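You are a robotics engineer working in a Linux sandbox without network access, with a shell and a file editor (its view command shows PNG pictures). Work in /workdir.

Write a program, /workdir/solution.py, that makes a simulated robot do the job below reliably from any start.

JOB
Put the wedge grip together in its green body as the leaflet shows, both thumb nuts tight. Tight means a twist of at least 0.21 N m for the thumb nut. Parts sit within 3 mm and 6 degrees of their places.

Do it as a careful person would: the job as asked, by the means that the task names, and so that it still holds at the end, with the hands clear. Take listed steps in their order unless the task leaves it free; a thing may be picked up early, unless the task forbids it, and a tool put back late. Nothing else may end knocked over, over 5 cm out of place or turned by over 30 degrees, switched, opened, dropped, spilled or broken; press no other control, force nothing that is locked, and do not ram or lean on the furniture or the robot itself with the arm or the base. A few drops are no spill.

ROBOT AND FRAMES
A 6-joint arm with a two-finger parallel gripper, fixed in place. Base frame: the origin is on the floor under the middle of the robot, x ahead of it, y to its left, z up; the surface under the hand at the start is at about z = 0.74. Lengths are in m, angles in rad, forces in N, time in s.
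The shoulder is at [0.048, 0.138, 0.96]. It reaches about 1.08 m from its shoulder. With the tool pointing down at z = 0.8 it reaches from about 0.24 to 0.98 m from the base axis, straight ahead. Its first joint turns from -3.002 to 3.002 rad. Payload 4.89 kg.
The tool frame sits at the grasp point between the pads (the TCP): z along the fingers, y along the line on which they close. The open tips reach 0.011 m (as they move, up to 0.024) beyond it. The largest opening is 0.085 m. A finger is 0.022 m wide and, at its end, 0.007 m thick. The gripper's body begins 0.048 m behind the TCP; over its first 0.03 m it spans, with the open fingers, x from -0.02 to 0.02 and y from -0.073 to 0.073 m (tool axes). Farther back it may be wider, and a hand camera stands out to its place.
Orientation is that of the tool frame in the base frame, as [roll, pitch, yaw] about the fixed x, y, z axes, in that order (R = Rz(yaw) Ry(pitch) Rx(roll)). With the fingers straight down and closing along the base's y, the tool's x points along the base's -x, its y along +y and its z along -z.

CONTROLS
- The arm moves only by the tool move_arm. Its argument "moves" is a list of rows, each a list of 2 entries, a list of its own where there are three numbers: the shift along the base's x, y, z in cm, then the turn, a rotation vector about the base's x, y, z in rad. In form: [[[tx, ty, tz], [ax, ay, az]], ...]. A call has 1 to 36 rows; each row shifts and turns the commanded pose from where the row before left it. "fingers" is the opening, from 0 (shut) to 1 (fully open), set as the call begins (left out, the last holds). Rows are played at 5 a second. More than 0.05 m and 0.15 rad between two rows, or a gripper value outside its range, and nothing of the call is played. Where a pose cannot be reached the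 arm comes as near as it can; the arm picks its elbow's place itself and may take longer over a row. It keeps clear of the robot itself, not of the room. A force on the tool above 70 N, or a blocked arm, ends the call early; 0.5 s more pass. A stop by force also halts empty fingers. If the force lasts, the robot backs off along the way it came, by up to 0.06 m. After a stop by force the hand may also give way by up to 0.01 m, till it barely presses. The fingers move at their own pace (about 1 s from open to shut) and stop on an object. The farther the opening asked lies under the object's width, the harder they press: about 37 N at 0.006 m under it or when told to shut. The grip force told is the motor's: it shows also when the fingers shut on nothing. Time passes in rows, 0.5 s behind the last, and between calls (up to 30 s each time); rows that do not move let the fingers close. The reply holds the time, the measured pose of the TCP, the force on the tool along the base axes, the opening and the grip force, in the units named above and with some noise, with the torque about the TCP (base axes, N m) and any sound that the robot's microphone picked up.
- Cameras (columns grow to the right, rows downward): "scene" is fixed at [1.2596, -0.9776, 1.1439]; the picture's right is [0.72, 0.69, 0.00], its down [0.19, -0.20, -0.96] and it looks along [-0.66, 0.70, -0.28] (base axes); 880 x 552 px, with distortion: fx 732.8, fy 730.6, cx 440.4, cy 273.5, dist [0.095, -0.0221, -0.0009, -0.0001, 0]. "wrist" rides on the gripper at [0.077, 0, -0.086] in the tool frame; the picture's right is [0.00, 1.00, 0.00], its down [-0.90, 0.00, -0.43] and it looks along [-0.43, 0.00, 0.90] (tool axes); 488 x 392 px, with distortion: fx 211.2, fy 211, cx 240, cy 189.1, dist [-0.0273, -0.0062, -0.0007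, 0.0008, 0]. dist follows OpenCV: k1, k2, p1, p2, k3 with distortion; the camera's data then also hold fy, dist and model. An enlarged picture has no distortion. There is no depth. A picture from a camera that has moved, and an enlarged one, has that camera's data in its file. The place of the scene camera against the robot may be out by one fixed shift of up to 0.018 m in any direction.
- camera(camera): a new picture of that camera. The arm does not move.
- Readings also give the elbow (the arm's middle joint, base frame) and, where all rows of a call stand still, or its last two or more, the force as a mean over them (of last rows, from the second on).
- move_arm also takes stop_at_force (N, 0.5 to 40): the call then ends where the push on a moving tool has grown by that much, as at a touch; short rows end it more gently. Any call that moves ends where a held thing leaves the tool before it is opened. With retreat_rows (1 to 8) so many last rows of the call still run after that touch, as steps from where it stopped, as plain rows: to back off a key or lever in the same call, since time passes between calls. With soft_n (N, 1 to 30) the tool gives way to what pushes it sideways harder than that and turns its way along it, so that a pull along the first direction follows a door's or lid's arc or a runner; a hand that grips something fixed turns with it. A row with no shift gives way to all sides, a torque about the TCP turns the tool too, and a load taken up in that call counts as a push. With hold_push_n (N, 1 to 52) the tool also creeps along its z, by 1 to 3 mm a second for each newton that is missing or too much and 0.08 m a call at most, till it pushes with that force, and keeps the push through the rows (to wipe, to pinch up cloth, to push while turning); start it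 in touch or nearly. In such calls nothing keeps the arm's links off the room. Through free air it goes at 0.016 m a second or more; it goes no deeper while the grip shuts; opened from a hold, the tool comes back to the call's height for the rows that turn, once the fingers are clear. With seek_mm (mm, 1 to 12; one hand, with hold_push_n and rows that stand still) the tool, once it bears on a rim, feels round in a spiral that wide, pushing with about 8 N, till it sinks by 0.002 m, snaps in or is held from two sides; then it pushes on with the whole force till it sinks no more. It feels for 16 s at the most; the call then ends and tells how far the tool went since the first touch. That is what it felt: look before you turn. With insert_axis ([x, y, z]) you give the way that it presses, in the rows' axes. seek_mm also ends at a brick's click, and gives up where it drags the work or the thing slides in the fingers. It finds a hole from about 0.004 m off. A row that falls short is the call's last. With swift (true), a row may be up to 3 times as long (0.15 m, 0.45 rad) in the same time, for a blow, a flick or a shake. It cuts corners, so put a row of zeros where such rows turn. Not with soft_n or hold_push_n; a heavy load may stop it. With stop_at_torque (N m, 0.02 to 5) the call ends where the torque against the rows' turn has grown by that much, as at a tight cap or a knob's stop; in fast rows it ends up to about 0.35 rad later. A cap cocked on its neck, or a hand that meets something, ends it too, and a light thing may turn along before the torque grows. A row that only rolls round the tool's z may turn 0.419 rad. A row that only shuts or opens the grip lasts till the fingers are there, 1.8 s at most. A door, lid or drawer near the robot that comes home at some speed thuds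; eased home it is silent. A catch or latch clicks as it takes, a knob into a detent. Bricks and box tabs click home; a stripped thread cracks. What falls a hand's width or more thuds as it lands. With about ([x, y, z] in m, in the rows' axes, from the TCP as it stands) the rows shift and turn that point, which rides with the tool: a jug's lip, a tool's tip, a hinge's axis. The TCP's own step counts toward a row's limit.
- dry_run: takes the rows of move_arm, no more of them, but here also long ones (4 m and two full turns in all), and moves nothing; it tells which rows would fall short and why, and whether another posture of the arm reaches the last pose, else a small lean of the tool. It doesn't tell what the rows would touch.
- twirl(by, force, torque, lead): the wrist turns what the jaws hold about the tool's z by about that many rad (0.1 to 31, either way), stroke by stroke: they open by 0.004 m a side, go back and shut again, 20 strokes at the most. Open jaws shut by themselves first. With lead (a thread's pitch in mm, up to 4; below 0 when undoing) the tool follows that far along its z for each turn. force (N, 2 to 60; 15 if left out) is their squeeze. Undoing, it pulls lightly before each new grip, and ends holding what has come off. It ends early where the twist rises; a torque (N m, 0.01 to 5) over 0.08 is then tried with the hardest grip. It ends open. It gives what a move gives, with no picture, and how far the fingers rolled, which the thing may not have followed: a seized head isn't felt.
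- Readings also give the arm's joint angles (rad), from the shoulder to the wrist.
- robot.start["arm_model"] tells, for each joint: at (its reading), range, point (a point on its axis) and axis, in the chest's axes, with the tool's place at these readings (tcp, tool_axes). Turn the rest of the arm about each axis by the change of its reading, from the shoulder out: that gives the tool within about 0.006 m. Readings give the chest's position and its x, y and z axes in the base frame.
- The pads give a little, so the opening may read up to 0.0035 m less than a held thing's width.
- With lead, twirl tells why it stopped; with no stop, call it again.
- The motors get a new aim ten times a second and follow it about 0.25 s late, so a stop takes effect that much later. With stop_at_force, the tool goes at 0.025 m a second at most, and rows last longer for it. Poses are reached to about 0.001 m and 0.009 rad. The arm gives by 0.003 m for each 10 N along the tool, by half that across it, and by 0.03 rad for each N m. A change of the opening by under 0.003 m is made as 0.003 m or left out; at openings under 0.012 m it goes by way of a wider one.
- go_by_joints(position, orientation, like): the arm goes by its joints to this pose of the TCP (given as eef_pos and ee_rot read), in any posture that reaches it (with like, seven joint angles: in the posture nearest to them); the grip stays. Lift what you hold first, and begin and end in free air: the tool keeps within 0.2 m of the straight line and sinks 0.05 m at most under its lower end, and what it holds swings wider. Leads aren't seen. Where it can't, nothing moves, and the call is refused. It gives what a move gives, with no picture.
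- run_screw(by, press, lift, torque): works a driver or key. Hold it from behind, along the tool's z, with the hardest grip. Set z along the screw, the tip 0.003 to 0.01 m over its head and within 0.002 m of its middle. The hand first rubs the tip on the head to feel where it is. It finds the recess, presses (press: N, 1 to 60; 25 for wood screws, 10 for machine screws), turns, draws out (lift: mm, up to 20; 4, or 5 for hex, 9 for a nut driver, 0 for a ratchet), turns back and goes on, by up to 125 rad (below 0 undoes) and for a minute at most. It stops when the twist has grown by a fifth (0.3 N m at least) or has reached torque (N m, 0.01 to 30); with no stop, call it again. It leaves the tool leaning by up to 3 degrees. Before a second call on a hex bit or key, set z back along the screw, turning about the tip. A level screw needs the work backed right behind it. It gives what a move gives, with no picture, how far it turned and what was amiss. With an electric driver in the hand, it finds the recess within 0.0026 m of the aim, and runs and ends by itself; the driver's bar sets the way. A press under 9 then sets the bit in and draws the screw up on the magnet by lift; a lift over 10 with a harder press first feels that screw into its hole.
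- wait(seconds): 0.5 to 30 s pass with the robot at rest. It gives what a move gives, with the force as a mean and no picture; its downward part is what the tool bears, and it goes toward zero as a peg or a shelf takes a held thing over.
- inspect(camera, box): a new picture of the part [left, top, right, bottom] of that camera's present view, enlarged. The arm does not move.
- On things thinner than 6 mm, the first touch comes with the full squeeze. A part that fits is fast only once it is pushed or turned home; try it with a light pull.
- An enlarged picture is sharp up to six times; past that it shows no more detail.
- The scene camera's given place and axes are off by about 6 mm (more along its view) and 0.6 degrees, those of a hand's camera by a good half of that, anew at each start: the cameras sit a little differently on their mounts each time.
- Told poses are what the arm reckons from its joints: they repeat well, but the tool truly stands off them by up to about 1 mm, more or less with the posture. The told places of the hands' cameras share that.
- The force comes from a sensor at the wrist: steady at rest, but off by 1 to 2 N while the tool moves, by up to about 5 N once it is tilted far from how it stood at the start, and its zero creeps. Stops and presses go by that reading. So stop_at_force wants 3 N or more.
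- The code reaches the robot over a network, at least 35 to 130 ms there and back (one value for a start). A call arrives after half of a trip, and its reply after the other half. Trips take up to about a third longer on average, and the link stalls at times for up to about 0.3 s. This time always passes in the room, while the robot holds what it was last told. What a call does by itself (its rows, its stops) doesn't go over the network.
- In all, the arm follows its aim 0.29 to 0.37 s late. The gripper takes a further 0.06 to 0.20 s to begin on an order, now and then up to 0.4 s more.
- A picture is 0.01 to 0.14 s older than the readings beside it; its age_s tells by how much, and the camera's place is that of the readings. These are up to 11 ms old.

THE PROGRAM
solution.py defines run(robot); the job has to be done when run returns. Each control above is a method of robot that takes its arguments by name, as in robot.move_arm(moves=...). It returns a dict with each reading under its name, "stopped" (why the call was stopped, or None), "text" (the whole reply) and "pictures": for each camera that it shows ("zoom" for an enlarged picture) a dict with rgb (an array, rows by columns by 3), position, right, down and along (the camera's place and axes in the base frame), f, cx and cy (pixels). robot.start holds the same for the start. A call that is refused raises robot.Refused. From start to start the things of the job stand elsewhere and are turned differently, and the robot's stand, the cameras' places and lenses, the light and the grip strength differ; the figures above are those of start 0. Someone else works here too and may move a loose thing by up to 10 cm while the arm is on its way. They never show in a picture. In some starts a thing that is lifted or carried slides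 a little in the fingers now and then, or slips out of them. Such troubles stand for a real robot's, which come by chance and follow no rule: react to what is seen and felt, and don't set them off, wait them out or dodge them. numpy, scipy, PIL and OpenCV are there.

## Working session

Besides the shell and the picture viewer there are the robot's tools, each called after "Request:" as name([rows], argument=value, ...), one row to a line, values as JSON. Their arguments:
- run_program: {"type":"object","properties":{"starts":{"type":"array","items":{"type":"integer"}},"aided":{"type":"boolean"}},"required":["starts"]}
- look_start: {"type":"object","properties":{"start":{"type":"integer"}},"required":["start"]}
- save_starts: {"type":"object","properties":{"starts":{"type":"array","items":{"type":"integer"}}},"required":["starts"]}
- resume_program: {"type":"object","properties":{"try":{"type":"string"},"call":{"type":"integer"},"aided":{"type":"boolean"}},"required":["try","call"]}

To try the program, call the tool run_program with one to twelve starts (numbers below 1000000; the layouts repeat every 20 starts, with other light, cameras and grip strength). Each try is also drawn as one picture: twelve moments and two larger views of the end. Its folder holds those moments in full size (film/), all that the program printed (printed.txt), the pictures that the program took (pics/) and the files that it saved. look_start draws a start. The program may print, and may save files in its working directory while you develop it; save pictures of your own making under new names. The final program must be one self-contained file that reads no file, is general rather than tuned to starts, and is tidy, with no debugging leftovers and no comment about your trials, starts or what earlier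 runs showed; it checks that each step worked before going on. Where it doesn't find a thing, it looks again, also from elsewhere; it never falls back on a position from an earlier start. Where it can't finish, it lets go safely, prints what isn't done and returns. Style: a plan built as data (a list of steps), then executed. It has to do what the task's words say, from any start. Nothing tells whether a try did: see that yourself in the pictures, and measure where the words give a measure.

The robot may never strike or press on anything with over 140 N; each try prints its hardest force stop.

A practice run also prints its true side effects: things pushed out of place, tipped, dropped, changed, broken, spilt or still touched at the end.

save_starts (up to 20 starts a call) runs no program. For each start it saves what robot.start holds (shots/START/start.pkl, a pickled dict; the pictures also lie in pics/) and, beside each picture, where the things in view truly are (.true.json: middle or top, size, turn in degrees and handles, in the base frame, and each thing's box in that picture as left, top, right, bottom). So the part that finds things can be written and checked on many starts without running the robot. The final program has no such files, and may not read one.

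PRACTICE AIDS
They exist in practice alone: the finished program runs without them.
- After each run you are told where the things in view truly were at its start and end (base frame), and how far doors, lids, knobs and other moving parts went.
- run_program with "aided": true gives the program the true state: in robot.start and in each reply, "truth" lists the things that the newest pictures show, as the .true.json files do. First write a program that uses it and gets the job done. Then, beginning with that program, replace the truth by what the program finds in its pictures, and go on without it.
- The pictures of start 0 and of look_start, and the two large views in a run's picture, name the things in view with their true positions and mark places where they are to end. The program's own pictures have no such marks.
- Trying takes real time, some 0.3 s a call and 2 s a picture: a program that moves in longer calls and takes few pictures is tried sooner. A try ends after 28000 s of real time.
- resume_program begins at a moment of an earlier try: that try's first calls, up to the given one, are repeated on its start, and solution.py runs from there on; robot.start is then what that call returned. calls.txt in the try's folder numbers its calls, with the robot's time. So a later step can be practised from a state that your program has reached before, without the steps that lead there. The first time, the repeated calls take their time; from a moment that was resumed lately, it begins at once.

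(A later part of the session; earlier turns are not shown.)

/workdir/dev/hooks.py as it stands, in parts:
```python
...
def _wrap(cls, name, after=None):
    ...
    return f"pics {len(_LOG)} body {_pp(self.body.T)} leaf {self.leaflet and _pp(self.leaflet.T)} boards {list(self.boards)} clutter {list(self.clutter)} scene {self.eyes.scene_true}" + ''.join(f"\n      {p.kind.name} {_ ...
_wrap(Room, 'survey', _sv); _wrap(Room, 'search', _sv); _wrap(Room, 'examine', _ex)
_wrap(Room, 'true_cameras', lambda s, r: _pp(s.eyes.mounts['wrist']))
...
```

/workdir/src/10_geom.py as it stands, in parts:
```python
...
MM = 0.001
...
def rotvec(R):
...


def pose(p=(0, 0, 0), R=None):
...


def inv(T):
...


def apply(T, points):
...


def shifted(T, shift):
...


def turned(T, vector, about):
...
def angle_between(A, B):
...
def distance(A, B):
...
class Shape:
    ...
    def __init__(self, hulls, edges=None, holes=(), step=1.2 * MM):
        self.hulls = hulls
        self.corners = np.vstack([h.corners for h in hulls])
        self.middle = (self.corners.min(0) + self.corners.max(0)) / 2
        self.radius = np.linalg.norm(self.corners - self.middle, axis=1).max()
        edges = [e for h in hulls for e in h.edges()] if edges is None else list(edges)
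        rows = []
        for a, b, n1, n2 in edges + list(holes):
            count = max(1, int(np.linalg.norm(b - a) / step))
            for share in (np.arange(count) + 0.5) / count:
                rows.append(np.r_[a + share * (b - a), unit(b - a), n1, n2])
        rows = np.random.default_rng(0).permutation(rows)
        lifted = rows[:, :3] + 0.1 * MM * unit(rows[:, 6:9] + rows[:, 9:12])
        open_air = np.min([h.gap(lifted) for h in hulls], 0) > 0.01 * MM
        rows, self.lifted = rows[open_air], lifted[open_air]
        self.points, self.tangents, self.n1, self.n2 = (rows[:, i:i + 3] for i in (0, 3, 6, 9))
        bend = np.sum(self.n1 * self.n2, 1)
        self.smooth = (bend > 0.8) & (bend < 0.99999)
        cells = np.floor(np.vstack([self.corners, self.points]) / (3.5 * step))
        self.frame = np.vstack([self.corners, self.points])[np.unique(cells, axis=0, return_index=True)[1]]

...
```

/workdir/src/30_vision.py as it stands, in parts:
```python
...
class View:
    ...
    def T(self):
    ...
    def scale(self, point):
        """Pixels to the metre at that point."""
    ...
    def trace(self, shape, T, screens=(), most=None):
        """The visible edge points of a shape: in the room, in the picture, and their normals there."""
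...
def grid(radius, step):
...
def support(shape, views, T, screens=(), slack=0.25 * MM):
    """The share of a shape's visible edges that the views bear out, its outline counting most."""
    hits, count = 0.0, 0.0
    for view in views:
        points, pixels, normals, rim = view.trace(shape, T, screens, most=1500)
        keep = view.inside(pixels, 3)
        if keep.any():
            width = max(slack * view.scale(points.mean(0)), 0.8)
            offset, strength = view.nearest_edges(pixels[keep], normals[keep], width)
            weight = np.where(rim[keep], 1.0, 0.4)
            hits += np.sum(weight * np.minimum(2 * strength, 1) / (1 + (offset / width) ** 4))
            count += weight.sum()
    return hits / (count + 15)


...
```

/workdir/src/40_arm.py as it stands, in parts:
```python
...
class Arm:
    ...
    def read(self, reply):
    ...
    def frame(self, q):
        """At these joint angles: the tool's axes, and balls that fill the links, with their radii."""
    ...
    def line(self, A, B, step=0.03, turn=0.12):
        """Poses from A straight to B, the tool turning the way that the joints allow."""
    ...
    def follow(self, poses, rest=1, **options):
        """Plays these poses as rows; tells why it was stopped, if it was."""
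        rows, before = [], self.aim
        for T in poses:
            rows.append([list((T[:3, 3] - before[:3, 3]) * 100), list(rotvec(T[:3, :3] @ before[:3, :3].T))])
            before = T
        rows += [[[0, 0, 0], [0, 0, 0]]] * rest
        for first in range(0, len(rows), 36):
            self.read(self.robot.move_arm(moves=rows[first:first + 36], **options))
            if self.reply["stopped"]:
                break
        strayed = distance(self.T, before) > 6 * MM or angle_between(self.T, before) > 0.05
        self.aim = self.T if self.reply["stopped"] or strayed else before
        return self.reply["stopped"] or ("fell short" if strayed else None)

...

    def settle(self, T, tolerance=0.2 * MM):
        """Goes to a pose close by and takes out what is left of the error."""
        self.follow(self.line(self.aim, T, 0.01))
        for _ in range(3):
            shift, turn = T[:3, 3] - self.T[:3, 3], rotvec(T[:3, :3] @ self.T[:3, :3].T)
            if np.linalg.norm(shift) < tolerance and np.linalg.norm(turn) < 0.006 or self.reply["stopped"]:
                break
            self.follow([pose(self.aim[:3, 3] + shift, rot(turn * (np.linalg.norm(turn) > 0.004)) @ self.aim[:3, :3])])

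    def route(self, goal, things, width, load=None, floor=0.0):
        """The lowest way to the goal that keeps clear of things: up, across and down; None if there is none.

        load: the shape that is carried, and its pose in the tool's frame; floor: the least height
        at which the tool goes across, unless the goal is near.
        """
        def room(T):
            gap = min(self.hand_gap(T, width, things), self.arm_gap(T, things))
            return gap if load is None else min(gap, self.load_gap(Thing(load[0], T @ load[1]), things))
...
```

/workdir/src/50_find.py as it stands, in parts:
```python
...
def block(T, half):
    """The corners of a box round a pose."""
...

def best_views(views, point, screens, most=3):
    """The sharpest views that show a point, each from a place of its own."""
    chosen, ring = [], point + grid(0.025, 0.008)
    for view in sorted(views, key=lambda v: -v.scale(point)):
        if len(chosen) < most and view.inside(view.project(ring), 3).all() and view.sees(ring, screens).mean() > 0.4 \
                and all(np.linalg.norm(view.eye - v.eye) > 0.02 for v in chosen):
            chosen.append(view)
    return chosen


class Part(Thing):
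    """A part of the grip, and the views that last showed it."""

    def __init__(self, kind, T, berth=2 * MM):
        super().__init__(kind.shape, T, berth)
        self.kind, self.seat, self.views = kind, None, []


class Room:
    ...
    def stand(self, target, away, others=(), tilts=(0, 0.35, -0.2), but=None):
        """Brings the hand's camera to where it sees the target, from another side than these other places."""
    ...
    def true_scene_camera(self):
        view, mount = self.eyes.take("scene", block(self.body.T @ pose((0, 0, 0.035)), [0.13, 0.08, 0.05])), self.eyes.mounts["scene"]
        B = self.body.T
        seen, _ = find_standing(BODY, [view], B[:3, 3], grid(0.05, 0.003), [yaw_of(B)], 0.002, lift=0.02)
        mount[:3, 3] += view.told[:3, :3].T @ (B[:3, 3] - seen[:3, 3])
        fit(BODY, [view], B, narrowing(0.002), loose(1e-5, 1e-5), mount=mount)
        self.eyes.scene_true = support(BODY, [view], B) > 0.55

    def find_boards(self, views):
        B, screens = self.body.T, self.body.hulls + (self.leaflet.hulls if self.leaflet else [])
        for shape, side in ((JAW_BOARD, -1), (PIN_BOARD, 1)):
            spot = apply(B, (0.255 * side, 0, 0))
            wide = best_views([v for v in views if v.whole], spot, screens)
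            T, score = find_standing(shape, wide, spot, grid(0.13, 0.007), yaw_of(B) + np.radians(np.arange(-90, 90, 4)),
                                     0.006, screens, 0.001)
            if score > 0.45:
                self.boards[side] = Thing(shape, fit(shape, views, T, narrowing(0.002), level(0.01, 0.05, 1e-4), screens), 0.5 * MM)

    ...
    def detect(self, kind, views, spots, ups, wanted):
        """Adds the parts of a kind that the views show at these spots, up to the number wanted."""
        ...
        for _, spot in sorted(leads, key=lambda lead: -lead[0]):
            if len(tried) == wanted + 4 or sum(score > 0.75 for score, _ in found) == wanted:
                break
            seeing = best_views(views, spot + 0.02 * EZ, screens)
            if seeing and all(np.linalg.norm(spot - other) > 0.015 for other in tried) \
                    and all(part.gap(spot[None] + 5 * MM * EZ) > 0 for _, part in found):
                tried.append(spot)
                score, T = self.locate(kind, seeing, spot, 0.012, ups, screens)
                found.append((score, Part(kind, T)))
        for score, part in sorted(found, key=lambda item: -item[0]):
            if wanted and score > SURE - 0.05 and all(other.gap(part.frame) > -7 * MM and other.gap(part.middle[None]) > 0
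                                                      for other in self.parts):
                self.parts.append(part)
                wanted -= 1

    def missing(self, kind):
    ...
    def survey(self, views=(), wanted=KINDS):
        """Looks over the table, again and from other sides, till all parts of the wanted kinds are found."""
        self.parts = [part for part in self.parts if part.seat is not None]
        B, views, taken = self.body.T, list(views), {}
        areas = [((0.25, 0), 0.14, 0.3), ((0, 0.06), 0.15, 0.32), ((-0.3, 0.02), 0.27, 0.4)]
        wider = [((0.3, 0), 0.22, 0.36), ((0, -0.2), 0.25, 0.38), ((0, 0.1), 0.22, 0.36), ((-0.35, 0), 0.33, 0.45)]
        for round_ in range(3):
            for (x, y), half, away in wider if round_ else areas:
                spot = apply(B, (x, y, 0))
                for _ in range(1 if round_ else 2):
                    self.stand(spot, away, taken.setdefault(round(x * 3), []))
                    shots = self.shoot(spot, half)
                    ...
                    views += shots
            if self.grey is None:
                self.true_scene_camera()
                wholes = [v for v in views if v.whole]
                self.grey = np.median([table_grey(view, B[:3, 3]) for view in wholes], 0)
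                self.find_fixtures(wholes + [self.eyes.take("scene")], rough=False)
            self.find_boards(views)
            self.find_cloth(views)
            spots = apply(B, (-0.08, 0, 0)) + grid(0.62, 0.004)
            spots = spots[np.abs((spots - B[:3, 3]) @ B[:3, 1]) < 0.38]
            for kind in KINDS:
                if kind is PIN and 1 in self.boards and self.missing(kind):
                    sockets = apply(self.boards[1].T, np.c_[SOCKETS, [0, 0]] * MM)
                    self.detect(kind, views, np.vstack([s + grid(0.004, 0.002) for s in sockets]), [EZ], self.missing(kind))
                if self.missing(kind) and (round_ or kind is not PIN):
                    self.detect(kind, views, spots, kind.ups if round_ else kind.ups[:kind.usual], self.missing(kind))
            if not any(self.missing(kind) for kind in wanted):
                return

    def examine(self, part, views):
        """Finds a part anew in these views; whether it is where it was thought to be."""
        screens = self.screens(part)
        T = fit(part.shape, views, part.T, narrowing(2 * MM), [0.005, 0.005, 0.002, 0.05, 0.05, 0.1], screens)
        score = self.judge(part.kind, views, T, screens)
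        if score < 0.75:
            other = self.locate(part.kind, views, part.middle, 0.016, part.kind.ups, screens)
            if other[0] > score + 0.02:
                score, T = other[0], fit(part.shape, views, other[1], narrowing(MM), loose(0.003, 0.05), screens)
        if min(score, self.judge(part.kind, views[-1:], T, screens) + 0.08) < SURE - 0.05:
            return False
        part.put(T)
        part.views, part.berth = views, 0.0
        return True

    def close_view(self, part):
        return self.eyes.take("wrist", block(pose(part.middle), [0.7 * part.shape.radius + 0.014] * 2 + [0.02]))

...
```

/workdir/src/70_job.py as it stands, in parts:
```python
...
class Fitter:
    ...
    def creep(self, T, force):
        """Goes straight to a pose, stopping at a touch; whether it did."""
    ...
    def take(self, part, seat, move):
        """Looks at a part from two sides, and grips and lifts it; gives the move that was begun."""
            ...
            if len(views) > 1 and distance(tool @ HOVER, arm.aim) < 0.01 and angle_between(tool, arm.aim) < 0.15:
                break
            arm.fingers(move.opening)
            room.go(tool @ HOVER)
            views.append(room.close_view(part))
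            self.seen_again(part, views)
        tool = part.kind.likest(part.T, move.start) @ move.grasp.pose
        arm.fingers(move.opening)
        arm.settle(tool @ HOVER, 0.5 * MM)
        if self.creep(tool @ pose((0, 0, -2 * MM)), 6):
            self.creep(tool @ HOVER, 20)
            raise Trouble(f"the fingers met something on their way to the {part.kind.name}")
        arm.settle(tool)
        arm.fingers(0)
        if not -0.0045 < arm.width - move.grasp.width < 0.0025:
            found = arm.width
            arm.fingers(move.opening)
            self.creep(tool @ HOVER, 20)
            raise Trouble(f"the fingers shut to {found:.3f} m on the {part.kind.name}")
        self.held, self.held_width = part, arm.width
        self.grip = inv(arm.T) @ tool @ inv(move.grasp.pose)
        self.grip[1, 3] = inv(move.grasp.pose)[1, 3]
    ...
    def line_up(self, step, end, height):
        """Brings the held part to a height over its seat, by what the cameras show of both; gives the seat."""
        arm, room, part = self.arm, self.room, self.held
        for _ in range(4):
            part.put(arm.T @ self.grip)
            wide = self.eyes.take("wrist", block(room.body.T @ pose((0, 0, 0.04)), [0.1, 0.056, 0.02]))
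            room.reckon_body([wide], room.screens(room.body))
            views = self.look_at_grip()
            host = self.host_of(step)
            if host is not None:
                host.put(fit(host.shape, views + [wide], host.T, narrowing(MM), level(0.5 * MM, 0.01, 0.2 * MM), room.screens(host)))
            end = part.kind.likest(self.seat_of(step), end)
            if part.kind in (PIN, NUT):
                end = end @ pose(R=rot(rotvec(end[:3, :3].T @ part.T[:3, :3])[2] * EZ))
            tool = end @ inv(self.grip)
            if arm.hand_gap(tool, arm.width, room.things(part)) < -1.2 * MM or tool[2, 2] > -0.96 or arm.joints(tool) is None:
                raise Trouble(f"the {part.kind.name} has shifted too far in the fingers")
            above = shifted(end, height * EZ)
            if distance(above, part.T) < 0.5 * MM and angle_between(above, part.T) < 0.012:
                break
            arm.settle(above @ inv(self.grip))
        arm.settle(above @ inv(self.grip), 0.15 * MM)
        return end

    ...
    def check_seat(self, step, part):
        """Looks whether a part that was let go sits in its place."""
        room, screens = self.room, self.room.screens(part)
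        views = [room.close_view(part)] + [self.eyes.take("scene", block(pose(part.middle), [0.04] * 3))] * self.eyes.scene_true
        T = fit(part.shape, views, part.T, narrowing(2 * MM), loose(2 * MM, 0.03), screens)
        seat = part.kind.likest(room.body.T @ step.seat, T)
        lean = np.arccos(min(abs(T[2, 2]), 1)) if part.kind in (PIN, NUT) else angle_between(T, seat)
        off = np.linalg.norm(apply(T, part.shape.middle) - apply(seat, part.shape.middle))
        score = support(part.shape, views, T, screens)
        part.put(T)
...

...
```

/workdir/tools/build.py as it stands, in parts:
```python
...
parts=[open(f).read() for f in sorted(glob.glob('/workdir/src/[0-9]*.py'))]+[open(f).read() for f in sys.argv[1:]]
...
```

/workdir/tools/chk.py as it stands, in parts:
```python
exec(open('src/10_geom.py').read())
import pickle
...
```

```bash
cd /workdir
python - <<'EOF'
import re
def sub(f,a,b,n=1):
    s=open(f).read(); assert s.count(a)>=1,(f,a); open(f,'w').write(s.replace(a,b) if n==0 else s.replace(a,b,n))
f='src/40_arm.py'
sub(f,'''        self.aim = self.T if self.reply["stopped"] or strayed else before
''','''        error = self.T[:3, 3] - before[:3, 3], rotvec(self.T[:3, :3] @ before[:3, :3].T)
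        self.aim = self.T if self.reply["stopped"] or strayed else shifted(turned(before, 0.35 * error[1], before[:3, 3]),
                                                                           0.35 * error[0])
''')
s=open(f).read(); a=s.index('    def settle('); b=s.index('    def route(')
open(f,'w').write(s[:a]+'''    def straight(self, T):
        return self.follow(self.line(self.aim, T, 0.02))

'''+s[b:])
f='src/30_vision.py'
sub(f,'''            width = max(slack * view.scale(points.mean(0)), 0.8)
''','''            scale = view.scale(points.mean(0))
            width = max(slack * scale, 0.8)
''')
sub(f,"weight = np.where(rim[keep], 1.0, 0.4)","weight = np.where(rim[keep], 1.0, 0.4) * min(1.5 * shape.step * scale, 1)")
sub('src/10_geom.py',"        self.hulls = hulls\n","        self.hulls, self.step = hulls, step\n")
f='src/50_find.py'
sub(f,"self.eyes.scene_true = support(BODY, [view], B) > 0.55","self.eyes.scene_true = bool(support(BODY, [view], B) > 0.55)")
sub(f,'''        if len(chosen) < most and view.inside''','''        if len(chosen) < most and view.scale(point) > least and view.inside''')
sub(f,"def best_views(views, point, screens, most=3):","def best_views(views, point, screens, most=3, least=480):")
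sub(f,"wide = best_views([v for v in views if v.whole], spot, screens)","wide = best_views([v for v in views if v.whole], spot, screens, least=0)")
sub(f,'''        self.kind, self.seat, self.views = kind, None, []
''','''        self.kind, self.seat, self.sure = kind, None, False
''')
sub(f,'"""A part of the grip, and the views that last showed it."""','"""A part of the grip; one that is in its place has its seat in the body\'s frame."""')
sub(f,'''                found.append((score, Part(kind, T)))
''','''                found.append((score, Part(kind, T)))
                found[-1][1].sure = score > 0.68 and len(seeing) > 1
''')
sub(f,"        part.views, part.berth = views, 0.0\n","        part.sure, part.berth = True, 0.0\n")
sub(f,'''            spots = apply(B, (-0.08, 0, 0)) + grid(0.62, 0.004)
            spots = spots[np.abs((spots - B[:3, 3]) @ B[:3, 1]) < 0.38]
''','''            spots = grid(0.62 if round_ else 0.5, 0.004)
            spots = apply(B, spots[np.abs(spots[:, 1]) < (0.4 if round_ else 0.28)] + (-0.06, 0.05, 0))
''')
sub(f,'''                    self.detect(kind, views, spots, kind.ups if round_ else kind.ups[:kind.usual], self.missing(kind))
            if not any''','''                    self.detect(kind, views, spots, kind.ups if round_ else kind.ups[:kind.usual], self.missing(kind))
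            for part in [p for p in self.parts if not p.sure]:
                self.confirm(part)
            if not any''')
sub(f,'''    def close_view(self, part):''','''    def confirm(self, part):
        """Looks at a doubtful part from close by, from two sides at need, and drops it if it is not there."""
        eyes = []
        try:
            for _ in range(2):
                self.stand(part.middle, 0.2, eyes, but=part)
                view = self.close_view(part)
                if self.examine(part, [view]):
                    return
                eyes.append(view.eye)
        except Trouble as trouble:
            print(f"looking at a {part.kind.name}: {trouble}")
        self.parts.remove(part)
        self.refuted.append((part.kind, part.middle))

    def close_view(self, part):''')
sub(f,'''        self.parts = [part for part in self.parts if part.seat is not None]
        B, views''','''        self.parts, self.refuted = [part for part in self.parts if part.seat is not None], []
        B, views''')
f='src/70_job.py'
sub(f,"        arm.settle(tool @ HOVER, 0.5 * MM)\n        if self.creep(tool @ pose((0, 0, -2 * MM)), 6):","        arm.straight(tool @ HOVER)\n        if self.creep(tool, 6):")
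sub(f,"        arm.settle(tool)\n","")
sub(f,'''            if distance(above, part.T) < 0.5 * MM and angle_between(above, part.T) < 0.012:
                break
            arm.settle(above @ inv(self.grip))
        arm.settle(above @ inv(self.grip), 0.15 * MM)
''','''            arm.straight(above @ inv(self.grip))
            if distance(above, part.T) < 1.2 * MM and angle_between(above, part.T) < 0.025:
                break
''')
sub(f,'''[self.eyes.take("scene", block(pose(part.middle), [0.04] * 3))] * self.eyes.scene_true
''','''[self.eyes.take("scene", block(pose(part.middle), [0.04] * 3))] * self.eyes.scene_true
''')
f='dev/hooks.py'
sub(f,"_wrap(Room, 'survey', _sv);","_wrap(Room, 'confirm', lambda s, r, p: f'{p.kind.name} {p in s.parts}'); _wrap(Room, 'survey', _sv);")
EOF
grep -n "settle" src/*.py; python tools/build.py dev/hooks.py
cat > tools/tr.sh <<'EOF'
#!/bin/bash
# usage: tr.sh RUN  -> the trace without plain moves
d=$(ls -d /workdir/runs/$1* | tail -1)
grep -v -E "^    #[0-9]+ move_arm .*[0-9] $" $d/trace.txt | sed -e 's/the force on the tool changed by as much as was asked.*/touch/' -e 's/move_arm //' -e "s/{'stop_at_force': \([0-9]*\)}/sf\1/" -e 's/, /,/g' | cut -c1-${2:-200}
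EOF
chmod +x tools/tr.sh
```

```text
1758 lines
```

Request:
run_program(starts=[7], aided=true)

```text
start 7: the program ran to its end; ended at 918 s after 393 calls; force stops 1, the hardest at 70 N; side effects: none; picture: runs/011_start7/film.png
truly, at the start (base frame, m): pusher block middle [0.478, -0.302, 0.765], turned 75.0 degrees; jaw carrier middle [0.565, -0.413, 0.765], turned -93.0 degrees; toothed jaw middle [0.759, -0.322, 0.759], turned 83.0 degrees; jaw carrier middle [0.652, -0.334, 0.765], turned -32.0 degrees; toothed jaw middle [0.628, -0.502, 0.759], turned 129.0 degrees; guide pin middle [0.499, 0.1, 0.773], turned 88.0 degrees; keeper plate middle [0.671, 0.103, 0.76], turned -92.0 degrees; guide pin middle [0.502, 0.16, 0.773], turned 88.0 degrees; keeper plate middle [0.597, 0.106, 0.76], turned 88.0 degrees; thumb nut middle [0.654, 0.179, 0.758], turned 56.0 degrees; thumb nut middle [0.588, 0.233, 0.758], turned -11.0 degrees; pin board middle [0.592, 0.156, 0.754], turned 88.0 degrees; grip body middle [0.599, -0.1, 0.774], turned 90.0 degrees; wedge grip leaflet middle [0.365, -0.135, 0.873], turned 88.0 degrees; blue t-shirt middle [0.539, 0.383, 0.79], its own corners (two of the hem, then the upper outer ends) [[0.497, 0.287, 0.746], [0.515, 0.318, 0.745], [0.579, 0.287, 0.774], [0.565, 0.288, 0.748]], the middle of its top edge [0.56, 0.439, 0.825], 12% lying open; laundry tub middle [0.545, 0.388, 0.78], turned 90.0 degrees
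truly, at the end (base frame, m): pusher block middle [0.581, -0.101, 0.773], turned 98.0 degrees; jaw carrier middle [0.626, -0.13, 0.773], turned -83.0 degrees; toothed jaw middle [0.619, -0.082, 0.779], turned 98.0 degrees; jaw carrier middle [0.616, -0.061, 0.773], turned 98.0 degrees; toothed jaw middle [0.624, -0.11, 0.779], turned -83.0 degrees; guide pin middle [0.617, -0.064, 0.781], turned 13.0 degrees; keeper plate middle [0.628, -0.154, 0.793], turned -83.0 degrees; guide pin middle [0.626, -0.128, 0.781], turned 0.0 degrees; keeper plate middle [0.614, -0.037, 0.793], turned 97.0 degrees; thumb nut middle [0.611, -0.018, 0.806], turned -3.0 degrees; thumb nut middle [0.63, -0.173, 0.806], turned -116.0 degrees; grip body middle [0.61, -0.097, 0.774], turned 97.0 degrees; pin board middle [0.592, 0.156, 0.754], turned 88.0 degrees; wedge grip leaflet middle [0.365, -0.135, 0.873], turned 88.0 degrees; jaw board middle [0.58, -0.356, 0.744], turned 87.0 degrees
left thumb nut: the thumb nut was not where it had been seen
left thumb nut: the thumb nut was not where it had been seen
left thumb nut: the thumb nut does not sit in its place
left thumb nut: the thumb nut did not come up
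left thumb nut: the arm was stopped on its way (stopped in row 4: the force on the tool passed its limit at 70 N (the readings are from after the stop); the commanded pose is now the measured one)
left thumb nut: there is no room to take the thumb nut
left thumb nut: there is no room to take the thumb nut
left thumb nut: there is no room to take the thumb nut
not done: left thumb nut
```

```bash
cd /workdir; tools/tr.sh 011 190 | grep -v "fingers': \|choose" | sed -n '1,400p' | grep -v "^      " | head -150
```

```text
  true_cameras [4.0s #9] [-1.3,-0.4,6.7][0.1,-0.3,0.1]
  examine [0.0s #37] True pusher block [477.5,-301.4,762.8][2.4,-0.2,75.0] views [25] [0.88] err[-0.5,0.6,-2.2] yaw 75.0 tilt 0
  confirm [0.1s #37] pusher block True
  survey [93.1s #37] pics 26 body [600.4,-100.4,739.8][-0.1,0.0,89.9] leaf [366.0,-135.2,739.8][0.0,0.0,88.0] boards [-1,1] clutter ['tub','washing','cloth'] scene True
STEP pusher block # 37
  examine [0.1s #39] True pusher block [477.6,-301.5,763.8][0.1,-0.3,75.0] views [26] [0.88] err[-0.4,0.5,-1.2] yaw 75.0 tilt 0
  examine [3.8s #42] True pusher block [478.1,-302.7,765.3][0.4,0.6,75.4] views [26,27] [0.73,0.68] err[0.1,-0.7,0.3] yaw 75.0 tilt 0
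  take [7.2s #46] cost 2.15 seats False w 21 open 26 rel 35 pick [477.3,-306.2,781.8][-179.6,-29.4,75.2] end [763.0,-23.3,773.4][-180.0,-30.0,133.4]
  look_at_grip [0.4s #49] grip [-5.6,0.5,16.3][179.6,-29.4,0.5] views [28,29] [0.71,0.88] err[0.8,-0.5,-0.3] yaw 133.0 tilt 0
    #51 12 sf4 t 101.8 [762.8,-23.5,773.8] F [0.0,1.3,-5.0] w 0.0209 39.8 stopped in row 8: touch
  set_down [0.7s #54] 
  examine [0.0s #56] True pusher block [760.2,-20.1,756.0][-0.1,0.8,133.5] views [30] [0.89] err[0.2,-0.1,-1.0] yaw 134.0 tilt 0
  examine [0.1s #58] True pusher block [760.2,-20.1,756.0][-0.1,1.1,133.5] views [30,31] [0.87,0.77] err[0.2,-0.1,-1.0] yaw 134.0 tilt 0
  take [0.3s #62] cost 0.48 seats True w 21 open 35 rel 29 pick [759.8,-19.8,788.6][179.9,1.1,133.5] end [569.8,-100.4,805.4][179.9,0.0,89.9]
  reckon_body [0.1s #64] [600.1,-100.3,739.5][-0.1,0.0,89.9] 0.80
  look_at_grip [0.5s #66] grip [-0.1,0.3,31.6][179.6,-1.0,179.9] views [33,34] [0.62,0.74] err[0.2,0.2,-0.4] yaw 90.0 tilt 1
  reckon_body [0.1s #68] [600.1,-100.5,739.6][-0.1,-0.0,89.9] 0.85
  look_at_grip [0.6s #70] grip [-0.2,0.5,31.5][179.4,-1.3,-180.0] views [36,37] [0.74,0.75] err[0.9,-0.1,-0.1] yaw 90.0 tilt 1
    #72 9 sf8 t 130.0 [569.5,-99.6,804.5] F [-0.5,-0.4,-5.1] w 0.0209 39.9 stopped in row 9: touch
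  insert [1.5s #72] height 0.4
  SEAT pusher block off [-0.3,-1.2,-0.1] deg 0.4 views [38,39] err[0.7,-0.8,-0.5] yaw 90.0 tilt 0
STEP right jaw carrier # 77
  examine [0.1s #79] True jaw carrier [650.4,-332.8,764.8][-0.3,-0.5,-32.7] views [40] [0.87] err[0.7,-0.3,-0.2] yaw -32.0 tilt 0
  examine [0.1s #82] True jaw carrier [650.1,-332.6,765.2][0.0,-0.6,-32.5] views [40,41] [0.83,0.82] err[0.5,-0.1,0.2] yaw -32.0 tilt 0
  take [0.3s #86] cost 0.63 seats True w 32 open 46 rel 37 pick [645.5,-333.3,797.0][179.4,-0.2,43.3] end [613.7,-71.7,804.5][180.0,0.1,165.7]
  reckon_body [0.1s #88] [600.3,-100.2,739.9][-0.1,0.0,90.0] 0.73
  look_at_grip [0.5s #90] grip [3.3,2.4,32.7][179.7,-0.8,76.3] views [43,44] [0.86,0.86] err[0.5,0.3,-0.1] yaw 90.0 tilt 1
  reckon_body [0.1s #92] [600.4,-100.0,739.7][-0.1,0.0,90.0] 0.73
  look_at_grip [0.4s #94] grip [3.2,2.9,33.1][179.7,-1.0,76.4] views [46,47] [0.88,0.85] err[0.8,0.7,-0.6] yaw 91.0 tilt 0
  insert [1.4s #96] height 0.0
  SEAT right jaw carrier off [-0.5,0.5,-0.0] deg 0.7 views [48,49] err[1.4,0.3,-0.4] yaw 90.0 tilt 0
STEP left jaw carrier # 101
  examine [0.1s #103] True jaw carrier [566.5,-410.8,764.3][179.8,-0.2,-93.1] views [50] [0.79] err[1.3,-0.6,-0.7] yaw -93.0 tilt 180
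  examine [0.1s #106] True jaw carrier [566.4,-410.2,765.3][179.4,-0.5,-92.9] views [50,51] [0.71,0.91] err[1.3,0.0,0.3] yaw -93.0 tilt 180
  take [0.3s #110] cost 0.63 seats True w 32 open 46 rel 37 pick [570.0,-406.9,797.1][-179.6,-0.7,-168.8] end [613.8,-128.8,804.6][-179.9,0.1,-165.9]
  reckon_body [0.1s #112] [600.2,-100.3,739.6][-0.1,0.1,89.9] 0.84
  look_at_grip [0.6s #114] grip [5.1,-1.6,32.5][0.9,-0.3,-75.8] views [53,54] [0.82,0.86] err[0.9,0.8,-0.1] yaw -90.0 tilt 179
  reckon_body [0.1s #116] [600.1,-100.2,739.6][-0.1,0.1,89.9] 0.86
  look_at_grip [0.5s #118] grip [5.2,-1.5,32.4][1.0,-0.4,-75.8] views [56,57] [0.85,0.88] err[0.1,0.8,-0.3] yaw -90.0 tilt 180
    #120 11 sf8 t 196.2 [616.3,-129.2,805.2] F [-0.1,0.5,-2.0] w 0.0311 40.1 stopped in row 11: touch
  insert [1.6s #120] height 0.2
  SEAT left jaw carrier off [-0.3,-0.5,0.1] deg 0.6 views [58,59] err[1.1,-0.2,-0.2] yaw -90.0 tilt 180
STEP right toothed jaw # 125
  examine [0.0s #127] True toothed jaw [760.0,-320.8,760.0][-0.2,0.2,82.6] views [60] [0.87] err[0.8,-0.2,1.0] yaw 83.0 tilt 0
  examine [0.1s #130] True toothed jaw [760.1,-320.7,759.8][-0.1,0.2,82.6] views [60,61] [0.87,0.86] err[0.9,-0.1,0.8] yaw 83.0 tilt 0
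  take [0.3s #134] cost 0.55 seats True w 40 open 54 rel 48 pick [759.5,-325.1,794.1][179.9,0.2,82.6] end [610.1,-88.9,813.6][179.8,0.7,90.1]
  reckon_body [0.1s #136] [600.2,-100.3,739.7][-0.1,0.0,89.9] 0.80
  look_at_grip [0.5s #138] grip [4.5,0.6,34.2][-179.9,0.3,0.2] views [63,64] [0.84,0.79] err[0.5,-0.1,-0.2] yaw 90.0 tilt 1
  reckon_body [0.1s #140] [600.2,-100.6,739.6][-0.1,-0.0,89.9] 0.82
  look_at_grip [0.5s #142] grip [4.0,0.5,34.1][-179.9,0.4,0.2] views [66,67] [0.79,0.78] err[0.5,-0.5,-0.3] yaw 91.0 tilt 1
    #144 10 sf8 t 228.9 [609.7,-88.5,842.5] F [-0.5,0.3,-1.2] w 0.04 39.2 stopped in row 3: touch
  reckon_body [0.1s #146] [600.1,-100.4,739.8][-0.1,-0.0,89.9] 0.83
  look_at_grip [0.5s #148] grip [4.4,0.6,34.1][-179.9,0.4,0.3] views [69,70] [0.82,0.78] err[0.4,-0.2,-0.4] yaw 91.0 tilt 1
    #150 10 sf8 t 234.7 [609.7,-88.4,813.2] F [-0.1,-0.3,0.5] w 0.04 38.9 stopped in row 10: touch
  insert [2.5s #150] height -0.5
  SEAT right toothed jaw off [-0.6,0.7,-0.1] deg 0.7 views [71,72] err[0.9,-0.6,0.2] yaw 91.0 tilt 0
STEP left toothed jaw # 155
  examine [0.0s #157] True toothed jaw [628.7,-501.1,760.9][-1.5,0.9,129.2] views [73] [0.86] err[1.6,-0.1,1.9] yaw 129.0 tilt 0
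  examine [0.1s #160] True toothed jaw [628.0,-501.3,759.7][-0.4,1.2,129.3] views [73,74] [0.83,0.78] err[0.9,-0.4,0.7] yaw 129.0 tilt 0
  take [0.3s #164] cost 0.85 seats True w 40 open 54 rel 48 pick [630.2,-504.5,794.1][179.6,1.2,129.3] end [610.8,-111.6,813.5][-179.8,-0.4,-89.8]
  reckon_body [0.1s #166] [599.8,-100.0,739.6][-0.1,-0.0,89.9] 0.74
  look_at_grip [0.5s #168] grip [4.9,0.1,33.2][-179.6,1.4,0.3] views [76,77] [0.72,0.84] err[-0.3,-0.1,-0.3] yaw -90.0 tilt 2
  reckon_body [0.1s #170] [599.9,-100.1,739.5][-0.2,-0.0,89.9] 0.77
  look_at_grip [0.5s #172] grip [4.8,0.0,33.4][-179.5,1.4,0.1] views [79,80] [0.75,0.86] err[0.7,0.4,-0.1] yaw -90.0 tilt 1
    #174 10 sf8 t 269.5 [610.8,-112.6,842.8] F [0.4,0.0,1.6] w 0.04 38.5 stopped in row 3: touch
  reckon_body [0.1s #176] [599.6,-100.0,739.6][-0.2,-0.0,89.9] 0.75
  look_at_grip [0.5s #178] grip [4.9,0.3,33.1][-179.4,1.4,0.1] views [82,83] [0.78,0.86] err[-0.1,0.8,0.1] yaw -90.0 tilt 1
    #180 10 sf8 t 275.3 [610.9,-111.4,813.0] F [-0.3,-0.2,0.9] w 0.04 38.8 stopped in row 10: touch
  insert [2.6s #180] height 0.8
  SEAT left toothed jaw off [-0.0,-0.9,-0.0] deg 0.6 views [84,85] err[-0.1,0.6,0.1] yaw -90.0 tilt 0
STEP right guide pin # 185
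  examine [0.0s #187] True guide pin [499.4,100.3,771.8][0.2,-0.1,-5.6] views [86] [0.85] err[0.4,0.3,-1.2] yaw 88.0 tilt 0
  examine [0.0s #190] True guide pin [499.6,99.9,772.2][-0.1,-0.4,-7.5] views [86,87] [0.85,0.81] err[0.6,-0.1,-0.8] yaw 88.0 tilt 0
  take [0.3s #194] cost 0.32 seats True w 10 open 24 rel 18 pick [495.5,100.6,807.5][-179.9,0.4,172.5] end [609.3,-63.9,816.0][179.7,0.6,90.1]
  reckon_body [0.1s #196] [600.1,-100.5,739.7][-0.2,-0.0,89.9] 0.69
  look_at_grip [0.3s #198] grip [-3.2,0.5,34.3][179.4,0.3,0.1] views [89,90] [0.57,0.85] err[0.7,0.5,0.1] yaw 6.0 tilt 1
  reckon_body [0.1s #200] [600.0,-100.6,739.6][-0.2,-0.0,89.9] 0.65
  look_at_grip [0.3s #202] grip [-3.6,0.6,34.1][179.7,0.8,-0.0] views [92,93] [0.69,0.81] err[1.1,0.1,-0.2] yaw 6.0 tilt 1
  insert [1.3s #204] height 0.1
  SEAT right guide pin off [0.3,0.1,0.7] deg 0.8 views [94,95] err[1.3,0.7,0.4] yaw 6.0 tilt 0
STEP left guide pin # 209
  examine [0.0s #211] True guide pin [502.4,159.0,771.7][0.7,-0.2,2.3] views [96] [0.79] err[0.4,-1.0,-1.3] yaw 88.0 tilt 0
  examine [0.1s #214] True guide pin [502.7,159.8,772.5][-0.2,0.2,3.1] views [96,97] [0.74,0.82] err[0.7,-0.2,-0.5] yaw 88.0 tilt 0
  take [0.3s #218] cost 0.32 seats True w 10 open 24 rel 18 pick [506.8,160.1,807.8][-179.8,-0.2,-176.9] end [610.5,-136.6,816.0][179.8,0.4,90.1]
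  reckon_body [0.1s #220] [600.1,-100.5,739.7][-0.2,-0.0,89.9] 0.80
  look_at_grip [0.4s #222] grip [6.2,0.2,33.7][179.9,-0.2,179.8] views [99,100] [0.65,0.83] err[0.2,0.8,0.1] yaw -5.0 tilt 1
  reckon_body [0.1s #224] [600.2,-100.5,739.5][-0.1,-0.0,89.9] 0.81
  look_at_grip [0.4s #226] grip [6.2,0.4,33.5][179.7,0.5,179.7] views [102,103] [0.75,0.79] err[0.4,0.3,0.6] yaw -5.0 tilt 1
  insert [1.6s #228] height 0.4
  SEAT left guide pin off [0.0,-1.3,0.4] deg 0.6 views [104,105] err[0.9,0.4,-0.1] yaw -6.0 tilt 0
STEP right keeper plate # 233
  examine [0.0s #235] True keeper plate [597.1,78.5,760.1][-0.0,0.3,87.6] views [106] [0.92] err[1.2,-0.5,-0.0] yaw 88.0 tilt 0
  examine [0.1s #238] True keeper plate [597.1,78.4,760.2][-0.0,-0.0,87.7] views [106,107] [0.86,0.95] err[1.2,-0.7,0.2] yaw 88.0 tilt 0
  take [0.4s #242] cost 0.41 seats True w 44 open 58 rel 52 pick [598.1,105.3,780.4][180.0,-0.0,87.7] end [610.7,-41.6,813.3][179.9,-0.0,89.9]
  reckon_body [0.1s #244] [600.2,-100.5,739.6][-0.1,-0.0,89.9] 0.68
  look_at_grip [0.5s #246] grip [-26.8,0.7,20.0][179.5,0.0,-0.1] views [109,110] [0.88,0.85] err[1.0,-0.2,-0.2] yaw 90.0 tilt 0
  reckon_body [0.1s #248] [600.1,-100.7,739.6][-0.1,-0.0,89.9] 0.63
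  look_at_grip [0.5s #250] grip [-27.1,0.7,19.7][179.3,-0.1,-0.2] views [112,113] [0.89,0.8] err[0.7,-0.5,-0.5] yaw 90.0 tilt 0
    #252 7 sf8 t 375.2 [610.4,-42.5,818.2] F [-0.2,-0.5,1.0] w 0.0439 39.6 stopped in row 6: touch
  reckon_body [0.1s #254] [600.0,-100.4,739.6][-0.1,-0.1,89.9] 0.64
  look_at_grip [0.5s #256] grip [-26.9,0.3,20.1][179.3,0.2,-0.1] views [115,116] [0.9,0.83] err[0.3,-0.0,-0.6] yaw 90.0 tilt 0
    #258 7 sf8 t 380.9 [610.7,-41.4,813.3] F [-0.3,0.1,0.8] w 0.0439 39.1 stopped in row 7: touch
  insert [2.0s #258] height -0.0
  SEAT right keeper plate off [0.1,-0.3,-0.2] deg 0.9 views [117,118] err[0.8,-0.4,0.0] yaw 90.0 tilt 1
STEP left keeper plate # 263
  examine [0.0s #265] True keeper plate [673.1,129.9,760.0][-0.1,-0.3,-92.4] views [119] [0.9] err[1.0,-0.1,0.2] yaw -92.0 tilt 0
  examine [0.1s #268] True keeper plate [673.2,129.8,760.2][-0.0,0.2,-92.4] views [119,120] [0.87,0.95] err[1.1,-0.2,0.1] yaw -92.0 tilt 0
  take [0.3s #272] cost 0.50 seats True w 44 open 58 rel 52 pick [672.1,102.8,780.3][-180.0,-0.2,87.6] end [610.3,-159.5,813.3][179.9,-0.1,89.9]
  reckon_body [0.1s #274] [600.2,-100.6,739.5][-0.1,-0.1,89.9] 0.78
  look_at_grip [0.4s #276] grip [26.5,0.4,20.0][-179.8,0.2,179.8] views [122,123] [0.88,0.85] err[0.5,-0.6,-0.1] yaw -90.0 tilt 0
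  reckon_body [0.1s #278] [599.9,-100.5,739.6][-0.1,-0.0,89.8] 0.76
  look_at_grip [0.5s #280] grip [26.7,-0.0,19.6][-179.9,0.3,179.7] views [125,126] [0.86,0.84] err[0.2,-0.5,-0.8] yaw -90.0 tilt 0
    #282 7 sf8 t 410.7 [609.8,-159.2,812.6] F [-0.6,-0.1,0.3] w 0.0439 38.4 stopped in row 7: touch
  insert [1.4s #282] height 0.1
  SEAT left keeper plate off [0.0,-0.1,0.4] deg 0.9 views [127,128] err[0.3,-0.5,0.4] yaw -90.0 tilt 1
STEP right thumb nut # 287
  examine [0.0s #289] True thumb nut [654.3,178.4,758.1][-0.1,0.2,10.4] views [129] [0.91] err[0.3,-0.6,0.1] yaw 56.0 tilt 0
  examine [0.1s #292] True thumb nut [654.3,178.9,758.9][0.1,0.0,10.4] views [129,130] [0.91,0.91] err[0.3,-0.1,0.9] yaw 56.0 tilt 0
  take [0.3s #296] cost 0.01 seats True w 29 open 43 rel 37 pick [654.3,178.8,781.0][179.9,-0.0,-169.6] end [610.5,-22.6,828.3][179.9,0.0,149.8]
  reckon_body [0.1s #298] [600.2,-100.3,739.8][-0.1,0.0,89.9] 0.72
  look_at_grip [0.3s #300] grip [0.0,0.8,22.1][-180.0,-0.5,0.0] views [132,133] [0.92,0.72] err[1.2,0.2,-0.2] yaw 15.0 tilt 0
  reckon_body [0.1s #302] [600.2,-100.1,739.8][-0.1,0.0,89.9] 0.73
  look_at_grip [0.3s #304] grip [0.5,0.8,21.8][180.0,-0.4,-0.1] views [135,136] [0.92,0.68] err[0.8,0.0,-0.1] yaw 15.0 tilt 1
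  reckon_body [0.1s #306] [600.3,-100.4,740.0][-0.1,0.1,89.9] 0.72
  look_at_grip [0.3s #308] grip [0.4,0.8,21.6][179.9,-0.2,-0.0] views [138,139] [0.92,0.55] err[0.8,0.3,0.2] yaw 15.0 tilt 0
    #310 6 sf8 t 444.6 [610.7,-22.8,835.7] F [0.2,0.1,0.9] w 0.0301 39.8 stopped in row 4: touch
  insert [1.6s #310] height 7.7
    #311 twirl 0 {'by': 31,'torque': 0.3,'lead': 1.25} t 511.6 [610.2,-22.5,833.0] F [-0.6,-0.3,0.3] w 0.0452 0.0  mean force: [-0.27,-0.29,0.11] wrist_torque: [0.02,-0.11,0.01] fingers roll
    #312 twirl 0 {'by': 31,'torque': 0.3,'lead': 1.25} t 576.7 [610.2,-22.1,831.6] F [0.4,-0.1,0.5] w 0.0452 0.0  mean force: [0.3,-0.16,0.44] wrist_torque: [-0.01,0.03,0.0] fingers rolled: 
    #313 twirl 0 {'by': 31,'torque': 0.3,'lead': 1.25} t 614.6 [609.8,-22.0,831.1] F [-0.1,0.3,-0.1] w 0.0452 0.0 the twist at the wrist rose to the torque asked for mean force: [0.16,-0.04,
  SEAT right thumb nut off [0.1,0.1,-0.1] deg 1.5 views [140,141] err[0.9,-0.2,0.2] yaw -10.0 tilt 0
STEP left thumb nut # 318
  examine [0.0s #320] True thumb nut [588.8,233.3,758.1][-0.0,-0.5,4.9] views [142] [0.93] err[0.8,0.3,0.1] yaw -11.0 tilt 0
  examine [0.4s #323] False thumb nut [588.8,233.3,758.1][-0.0,-0.5,4.9] views [142,143] [0.93,0.41] err[0.8,0.3,0.1] yaw -11.0 tilt 0
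  search [0.8s #329] pics 148 body [600.3,-100.4,740.0][-0.1,0.1,89.9] leaf [366.0,-135.2,739.8][0.0,0.0,88.0] boards [-1,1] clutter ['tub','washing','cloth'] scene True
  take TROUBLE the thumb nut was not where it had been seen
  examine [0.0s #331] True thumb nut [588.8,233.4,758.2][0.0,-0.4,4.2] views [148] [0.93] err[0.8,0.4,0.2] yaw -11.0 tilt 0
  examine [0.4s #333] False thumb nut [588.8,233.4,758.2][0.0,-0.4,4.2] views [148,149] [0.93,0.42] err[0.8,0.4,0.2] yaw -11.0 tilt 0
  search [0.9s #339] pics 154 body [600.3,-100.4,740.0][-0.1,0.1,89.9] leaf [366.0,-135.2,739.8][0.0,0.0,88.0] boards [-1,1] clutter ['tub','washing','cloth'] scene True
  take TROUBLE the thumb nut was not where it had been seen
  examine [0.0s #341] True thumb nut [588.8,233.2,758.3][0.1,-0.5,4.9] views [154] [0.93] err[0.8,0.2,0.3] yaw -11.0 tilt 0
  examine [0.4s #343] True thumb nut [588.7,233.3,758.6][0.1,-0.2,4.5] views [154,155] [0.92,0.5] err[0.7,0.3,0.6] yaw -11.0 tilt 0
  take [0.7s #347] cost 0.32 seats True w 29 open 43 rel 37 pick [588.6,233.3,780.7][-179.9,0.1,-115.5] end [610.7,-178.3,828.7][-179.9,0.1,149.9]
  reckon_body [0.1s #349] [600.1,-100.5,739.8][-0.1,0.1,89.9] 0.77
  look_at_grip [0.3s #351] grip [-0.1,0.4,22.0][179.8,-0.4,178.5] views [157,158] [0.89,0.49] err[-0.1,0.4,0.5] yaw -104.0 tilt 0
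  reckon_body [0.1s #353] [600.2,-100.4,740.0][-0.0,0.1,89.9] 0.80
  look_at_grip [0.4s #355] grip [0.6,0.6,21.1][179.8,-1.1,178.1] views [160,161] [0.72,0.63] err[0.0,0.9,1.1] yaw -104.0 tilt 0
  reckon_body [0.1s #357] [600.3,-100.6,739.9][-0.0,0.1,89.9] 0.62
  look_at_grip [0.3s #359] grip [-0.7,0.7,22.3][179.8,-0.2,178.8] views [163,164] [0.86,0.23] err[0.8,0.2,0.2] yaw -104.0 tilt 1
  reckon_body [0.1s #361] [599.9,-100.6,740.2][-0.0,0.1,89.9] 0.16
```

```bash
cd /workdir; grep -n "twirl" runs/011_start7/trace.txt | cut -c1-420; tools/tr.sh 011 190 | grep -v "fingers': \|choose" | grep -v "^      " | sed -n '151,185p'; python tools/show.py 011 143 149 161 164 162r 165r
```

```text
315:    #311 twirl 0 {'by': 31, 'torque': 0.3, 'lead': 1.25} t 511.6 [610.2, -22.5, 833.0] F [-0.6, -0.3, 0.3] w 0.0452 0.0  mean force: [-0.27, -0.29, 0.11] wrist_torque: [0.02, -0.11, 0.01] fingers rolled: 18.151 strokes: 7
316:    #312 twirl 0 {'by': 31, 'torque': 0.3, 'lead': 1.25} t 576.7 [610.2, -22.1, 831.6] F [0.4, -0.1, 0.5] w 0.0452 0.0  mean force: [0.3, -0.16, 0.44] wrist_torque: [-0.01, 0.03, 0.0] fingers rolled: 15.708 strokes: 6
317:    #313 twirl 0 {'by': 31, 'torque': 0.3, 'lead': 1.25} t 614.6 [609.8, -22.0, 831.1] F [-0.1, 0.3, -0.1] w 0.0452 0.0 the twist at the wrist rose to the torque asked for mean force: [0.16, -0.04, -0.01] wrist_torque: [-0.06, -0.04, -0.01] fingers rolled: 4.224 strokes: 4 stopped: the twist at the wrist rose to the torque asked for
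369:    #366 twirl 0 {'by': 31, 'torque': 0.3, 'lead': 1.25} t 750.2 [609.6, -178.2, 834.2] F [0.4, -0.4, 0.4] w 0.0419 0.0  mean force: [0.35, 0.07, 0.48] wrist_torque: [0.06, 0.04, 0.0] fingers rolled: 18.326 strokes: 7
370:    #367 twirl 0 {'by': 31, 'torque': 0.3, 'lead': 1.25} t 814.7 [609.5, -178.6, 831.2] F [0.5, 0.1, 0.4] w 0.0419 0.1  mean force: [0.2, -0.02, 0.25] wrist_torque: [-0.01, 0.05, 0.0] fingers rolled: 15.708 strokes: 6
371:    #368 twirl 0 {'by': 31, 'torque': 0.3, 'lead': 1.25} t 851.0 [610.1, -178.4, 830.5] F [0.5, 0.1, 0.1] w 0.0419 0.1 the twist at the wrist rose to the torque asked for mean force: [0.55, 0.01, 0.21] wrist_torque: [-0.02, 0.05, 0.0] fingers rolled: 4.084 strokes: 4 stopped: the twist at the wrist rose to the torque asked for
  look_at_grip [0.3s #363] grip [-0.5,0.3,22.5][179.9,-0.1,178.7] views [166,167] [0.9,0.03] err[0.7,-0.3,-0.2] yaw -104.0 tilt 0
    #365 6 sf8 t 685.1 [609.4,-178.2,836.2] F [0.4,-1.4,0.6] w 0.0281 40.4 stopped in row 4: touch
  insert [2.3s #365] height 8.1
    #366 twirl 0 {'by': 31,'torque': 0.3,'lead': 1.25} t 750.2 [609.6,-178.2,834.2] F [0.4,-0.4,0.4] w 0.0419 0.0  mean force: [0.35,0.07,0.48] wrist_torque: [0.06,0.04,0.0] fingers rolled: 
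    #367 twirl 0 {'by': 31,'torque': 0.3,'lead': 1.25} t 814.7 [609.5,-178.6,831.2] F [0.5,0.1,0.4] w 0.0419 0.1  mean force: [0.2,-0.02,0.25] wrist_torque: [-0.01,0.05,0.0] fingers rolled: 
    #368 twirl 0 {'by': 31,'torque': 0.3,'lead': 1.25} t 851.0 [610.1,-178.4,830.5] F [0.5,0.1,0.1] w 0.0419 0.1 the twist at the wrist rose to the torque asked for mean force: [0.55,0.01,0.
  SEAT left thumb nut off [-0.2,0.2,1.9] deg 15.5 views [168,169] err[-0.1,-0.1,1.5] yaw -123.0 tilt 0
  examine [0.0s #375] True thumb nut [610.1,-177.9,806.6][0.5,-0.2,-17.8] views [170] [0.93] err[0.1,0.1,0.6] yaw -123.0 tilt 0
  examine [0.1s #378] True thumb nut [610.2,-178.2,806.9][0.3,-0.6,-18.5] views [170,171] [0.92,0.61] err[0.2,-0.2,0.9] yaw -123.0 tilt 0
    #382 9 sf25 t 874.2 [610.1,-179.0,829.8] F [0.3,0.9,2.5] w 0.0288 39.5 stopped in row 5: touch
  take TROUBLE the thumb nut did not come up
    #383 7 sf25 t 875.8 [610.0,-178.4,830.7] F [-1.0,-0.5,0.1] w 0.0288 39.8 stopped in row 5: touch
    #384 11  t 877.2 [630.1,-168.9,841.1] F [0.5,0.2,0.7] w 0.0 30.3 stopped in row 4: the force on the tool passed its limit at 70 N (the readings are from after the stop); the commanded po
  set_down TROUBLE the arm was stopped on its way (stopped in row 4: the force on the tool passed its limit at 70 N (the readings are from after the stop); the commanded pose is now the meas
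  recover TROUBLE the arm was stopped on its way (stopped in row 4: the force on the tool passed its limit at 70 N (the readings are from after the stop); the commanded pose is now the measu
  search [3.8s #392] pics 176 body [599.9,-100.6,740.2][-0.0,0.1,89.9] leaf [366.0,-135.2,739.8][0.0,0.0,88.0] boards [-1,1] clutter ['tub','washing','cloth'] scene True
  recover [3.8s #392] 
```

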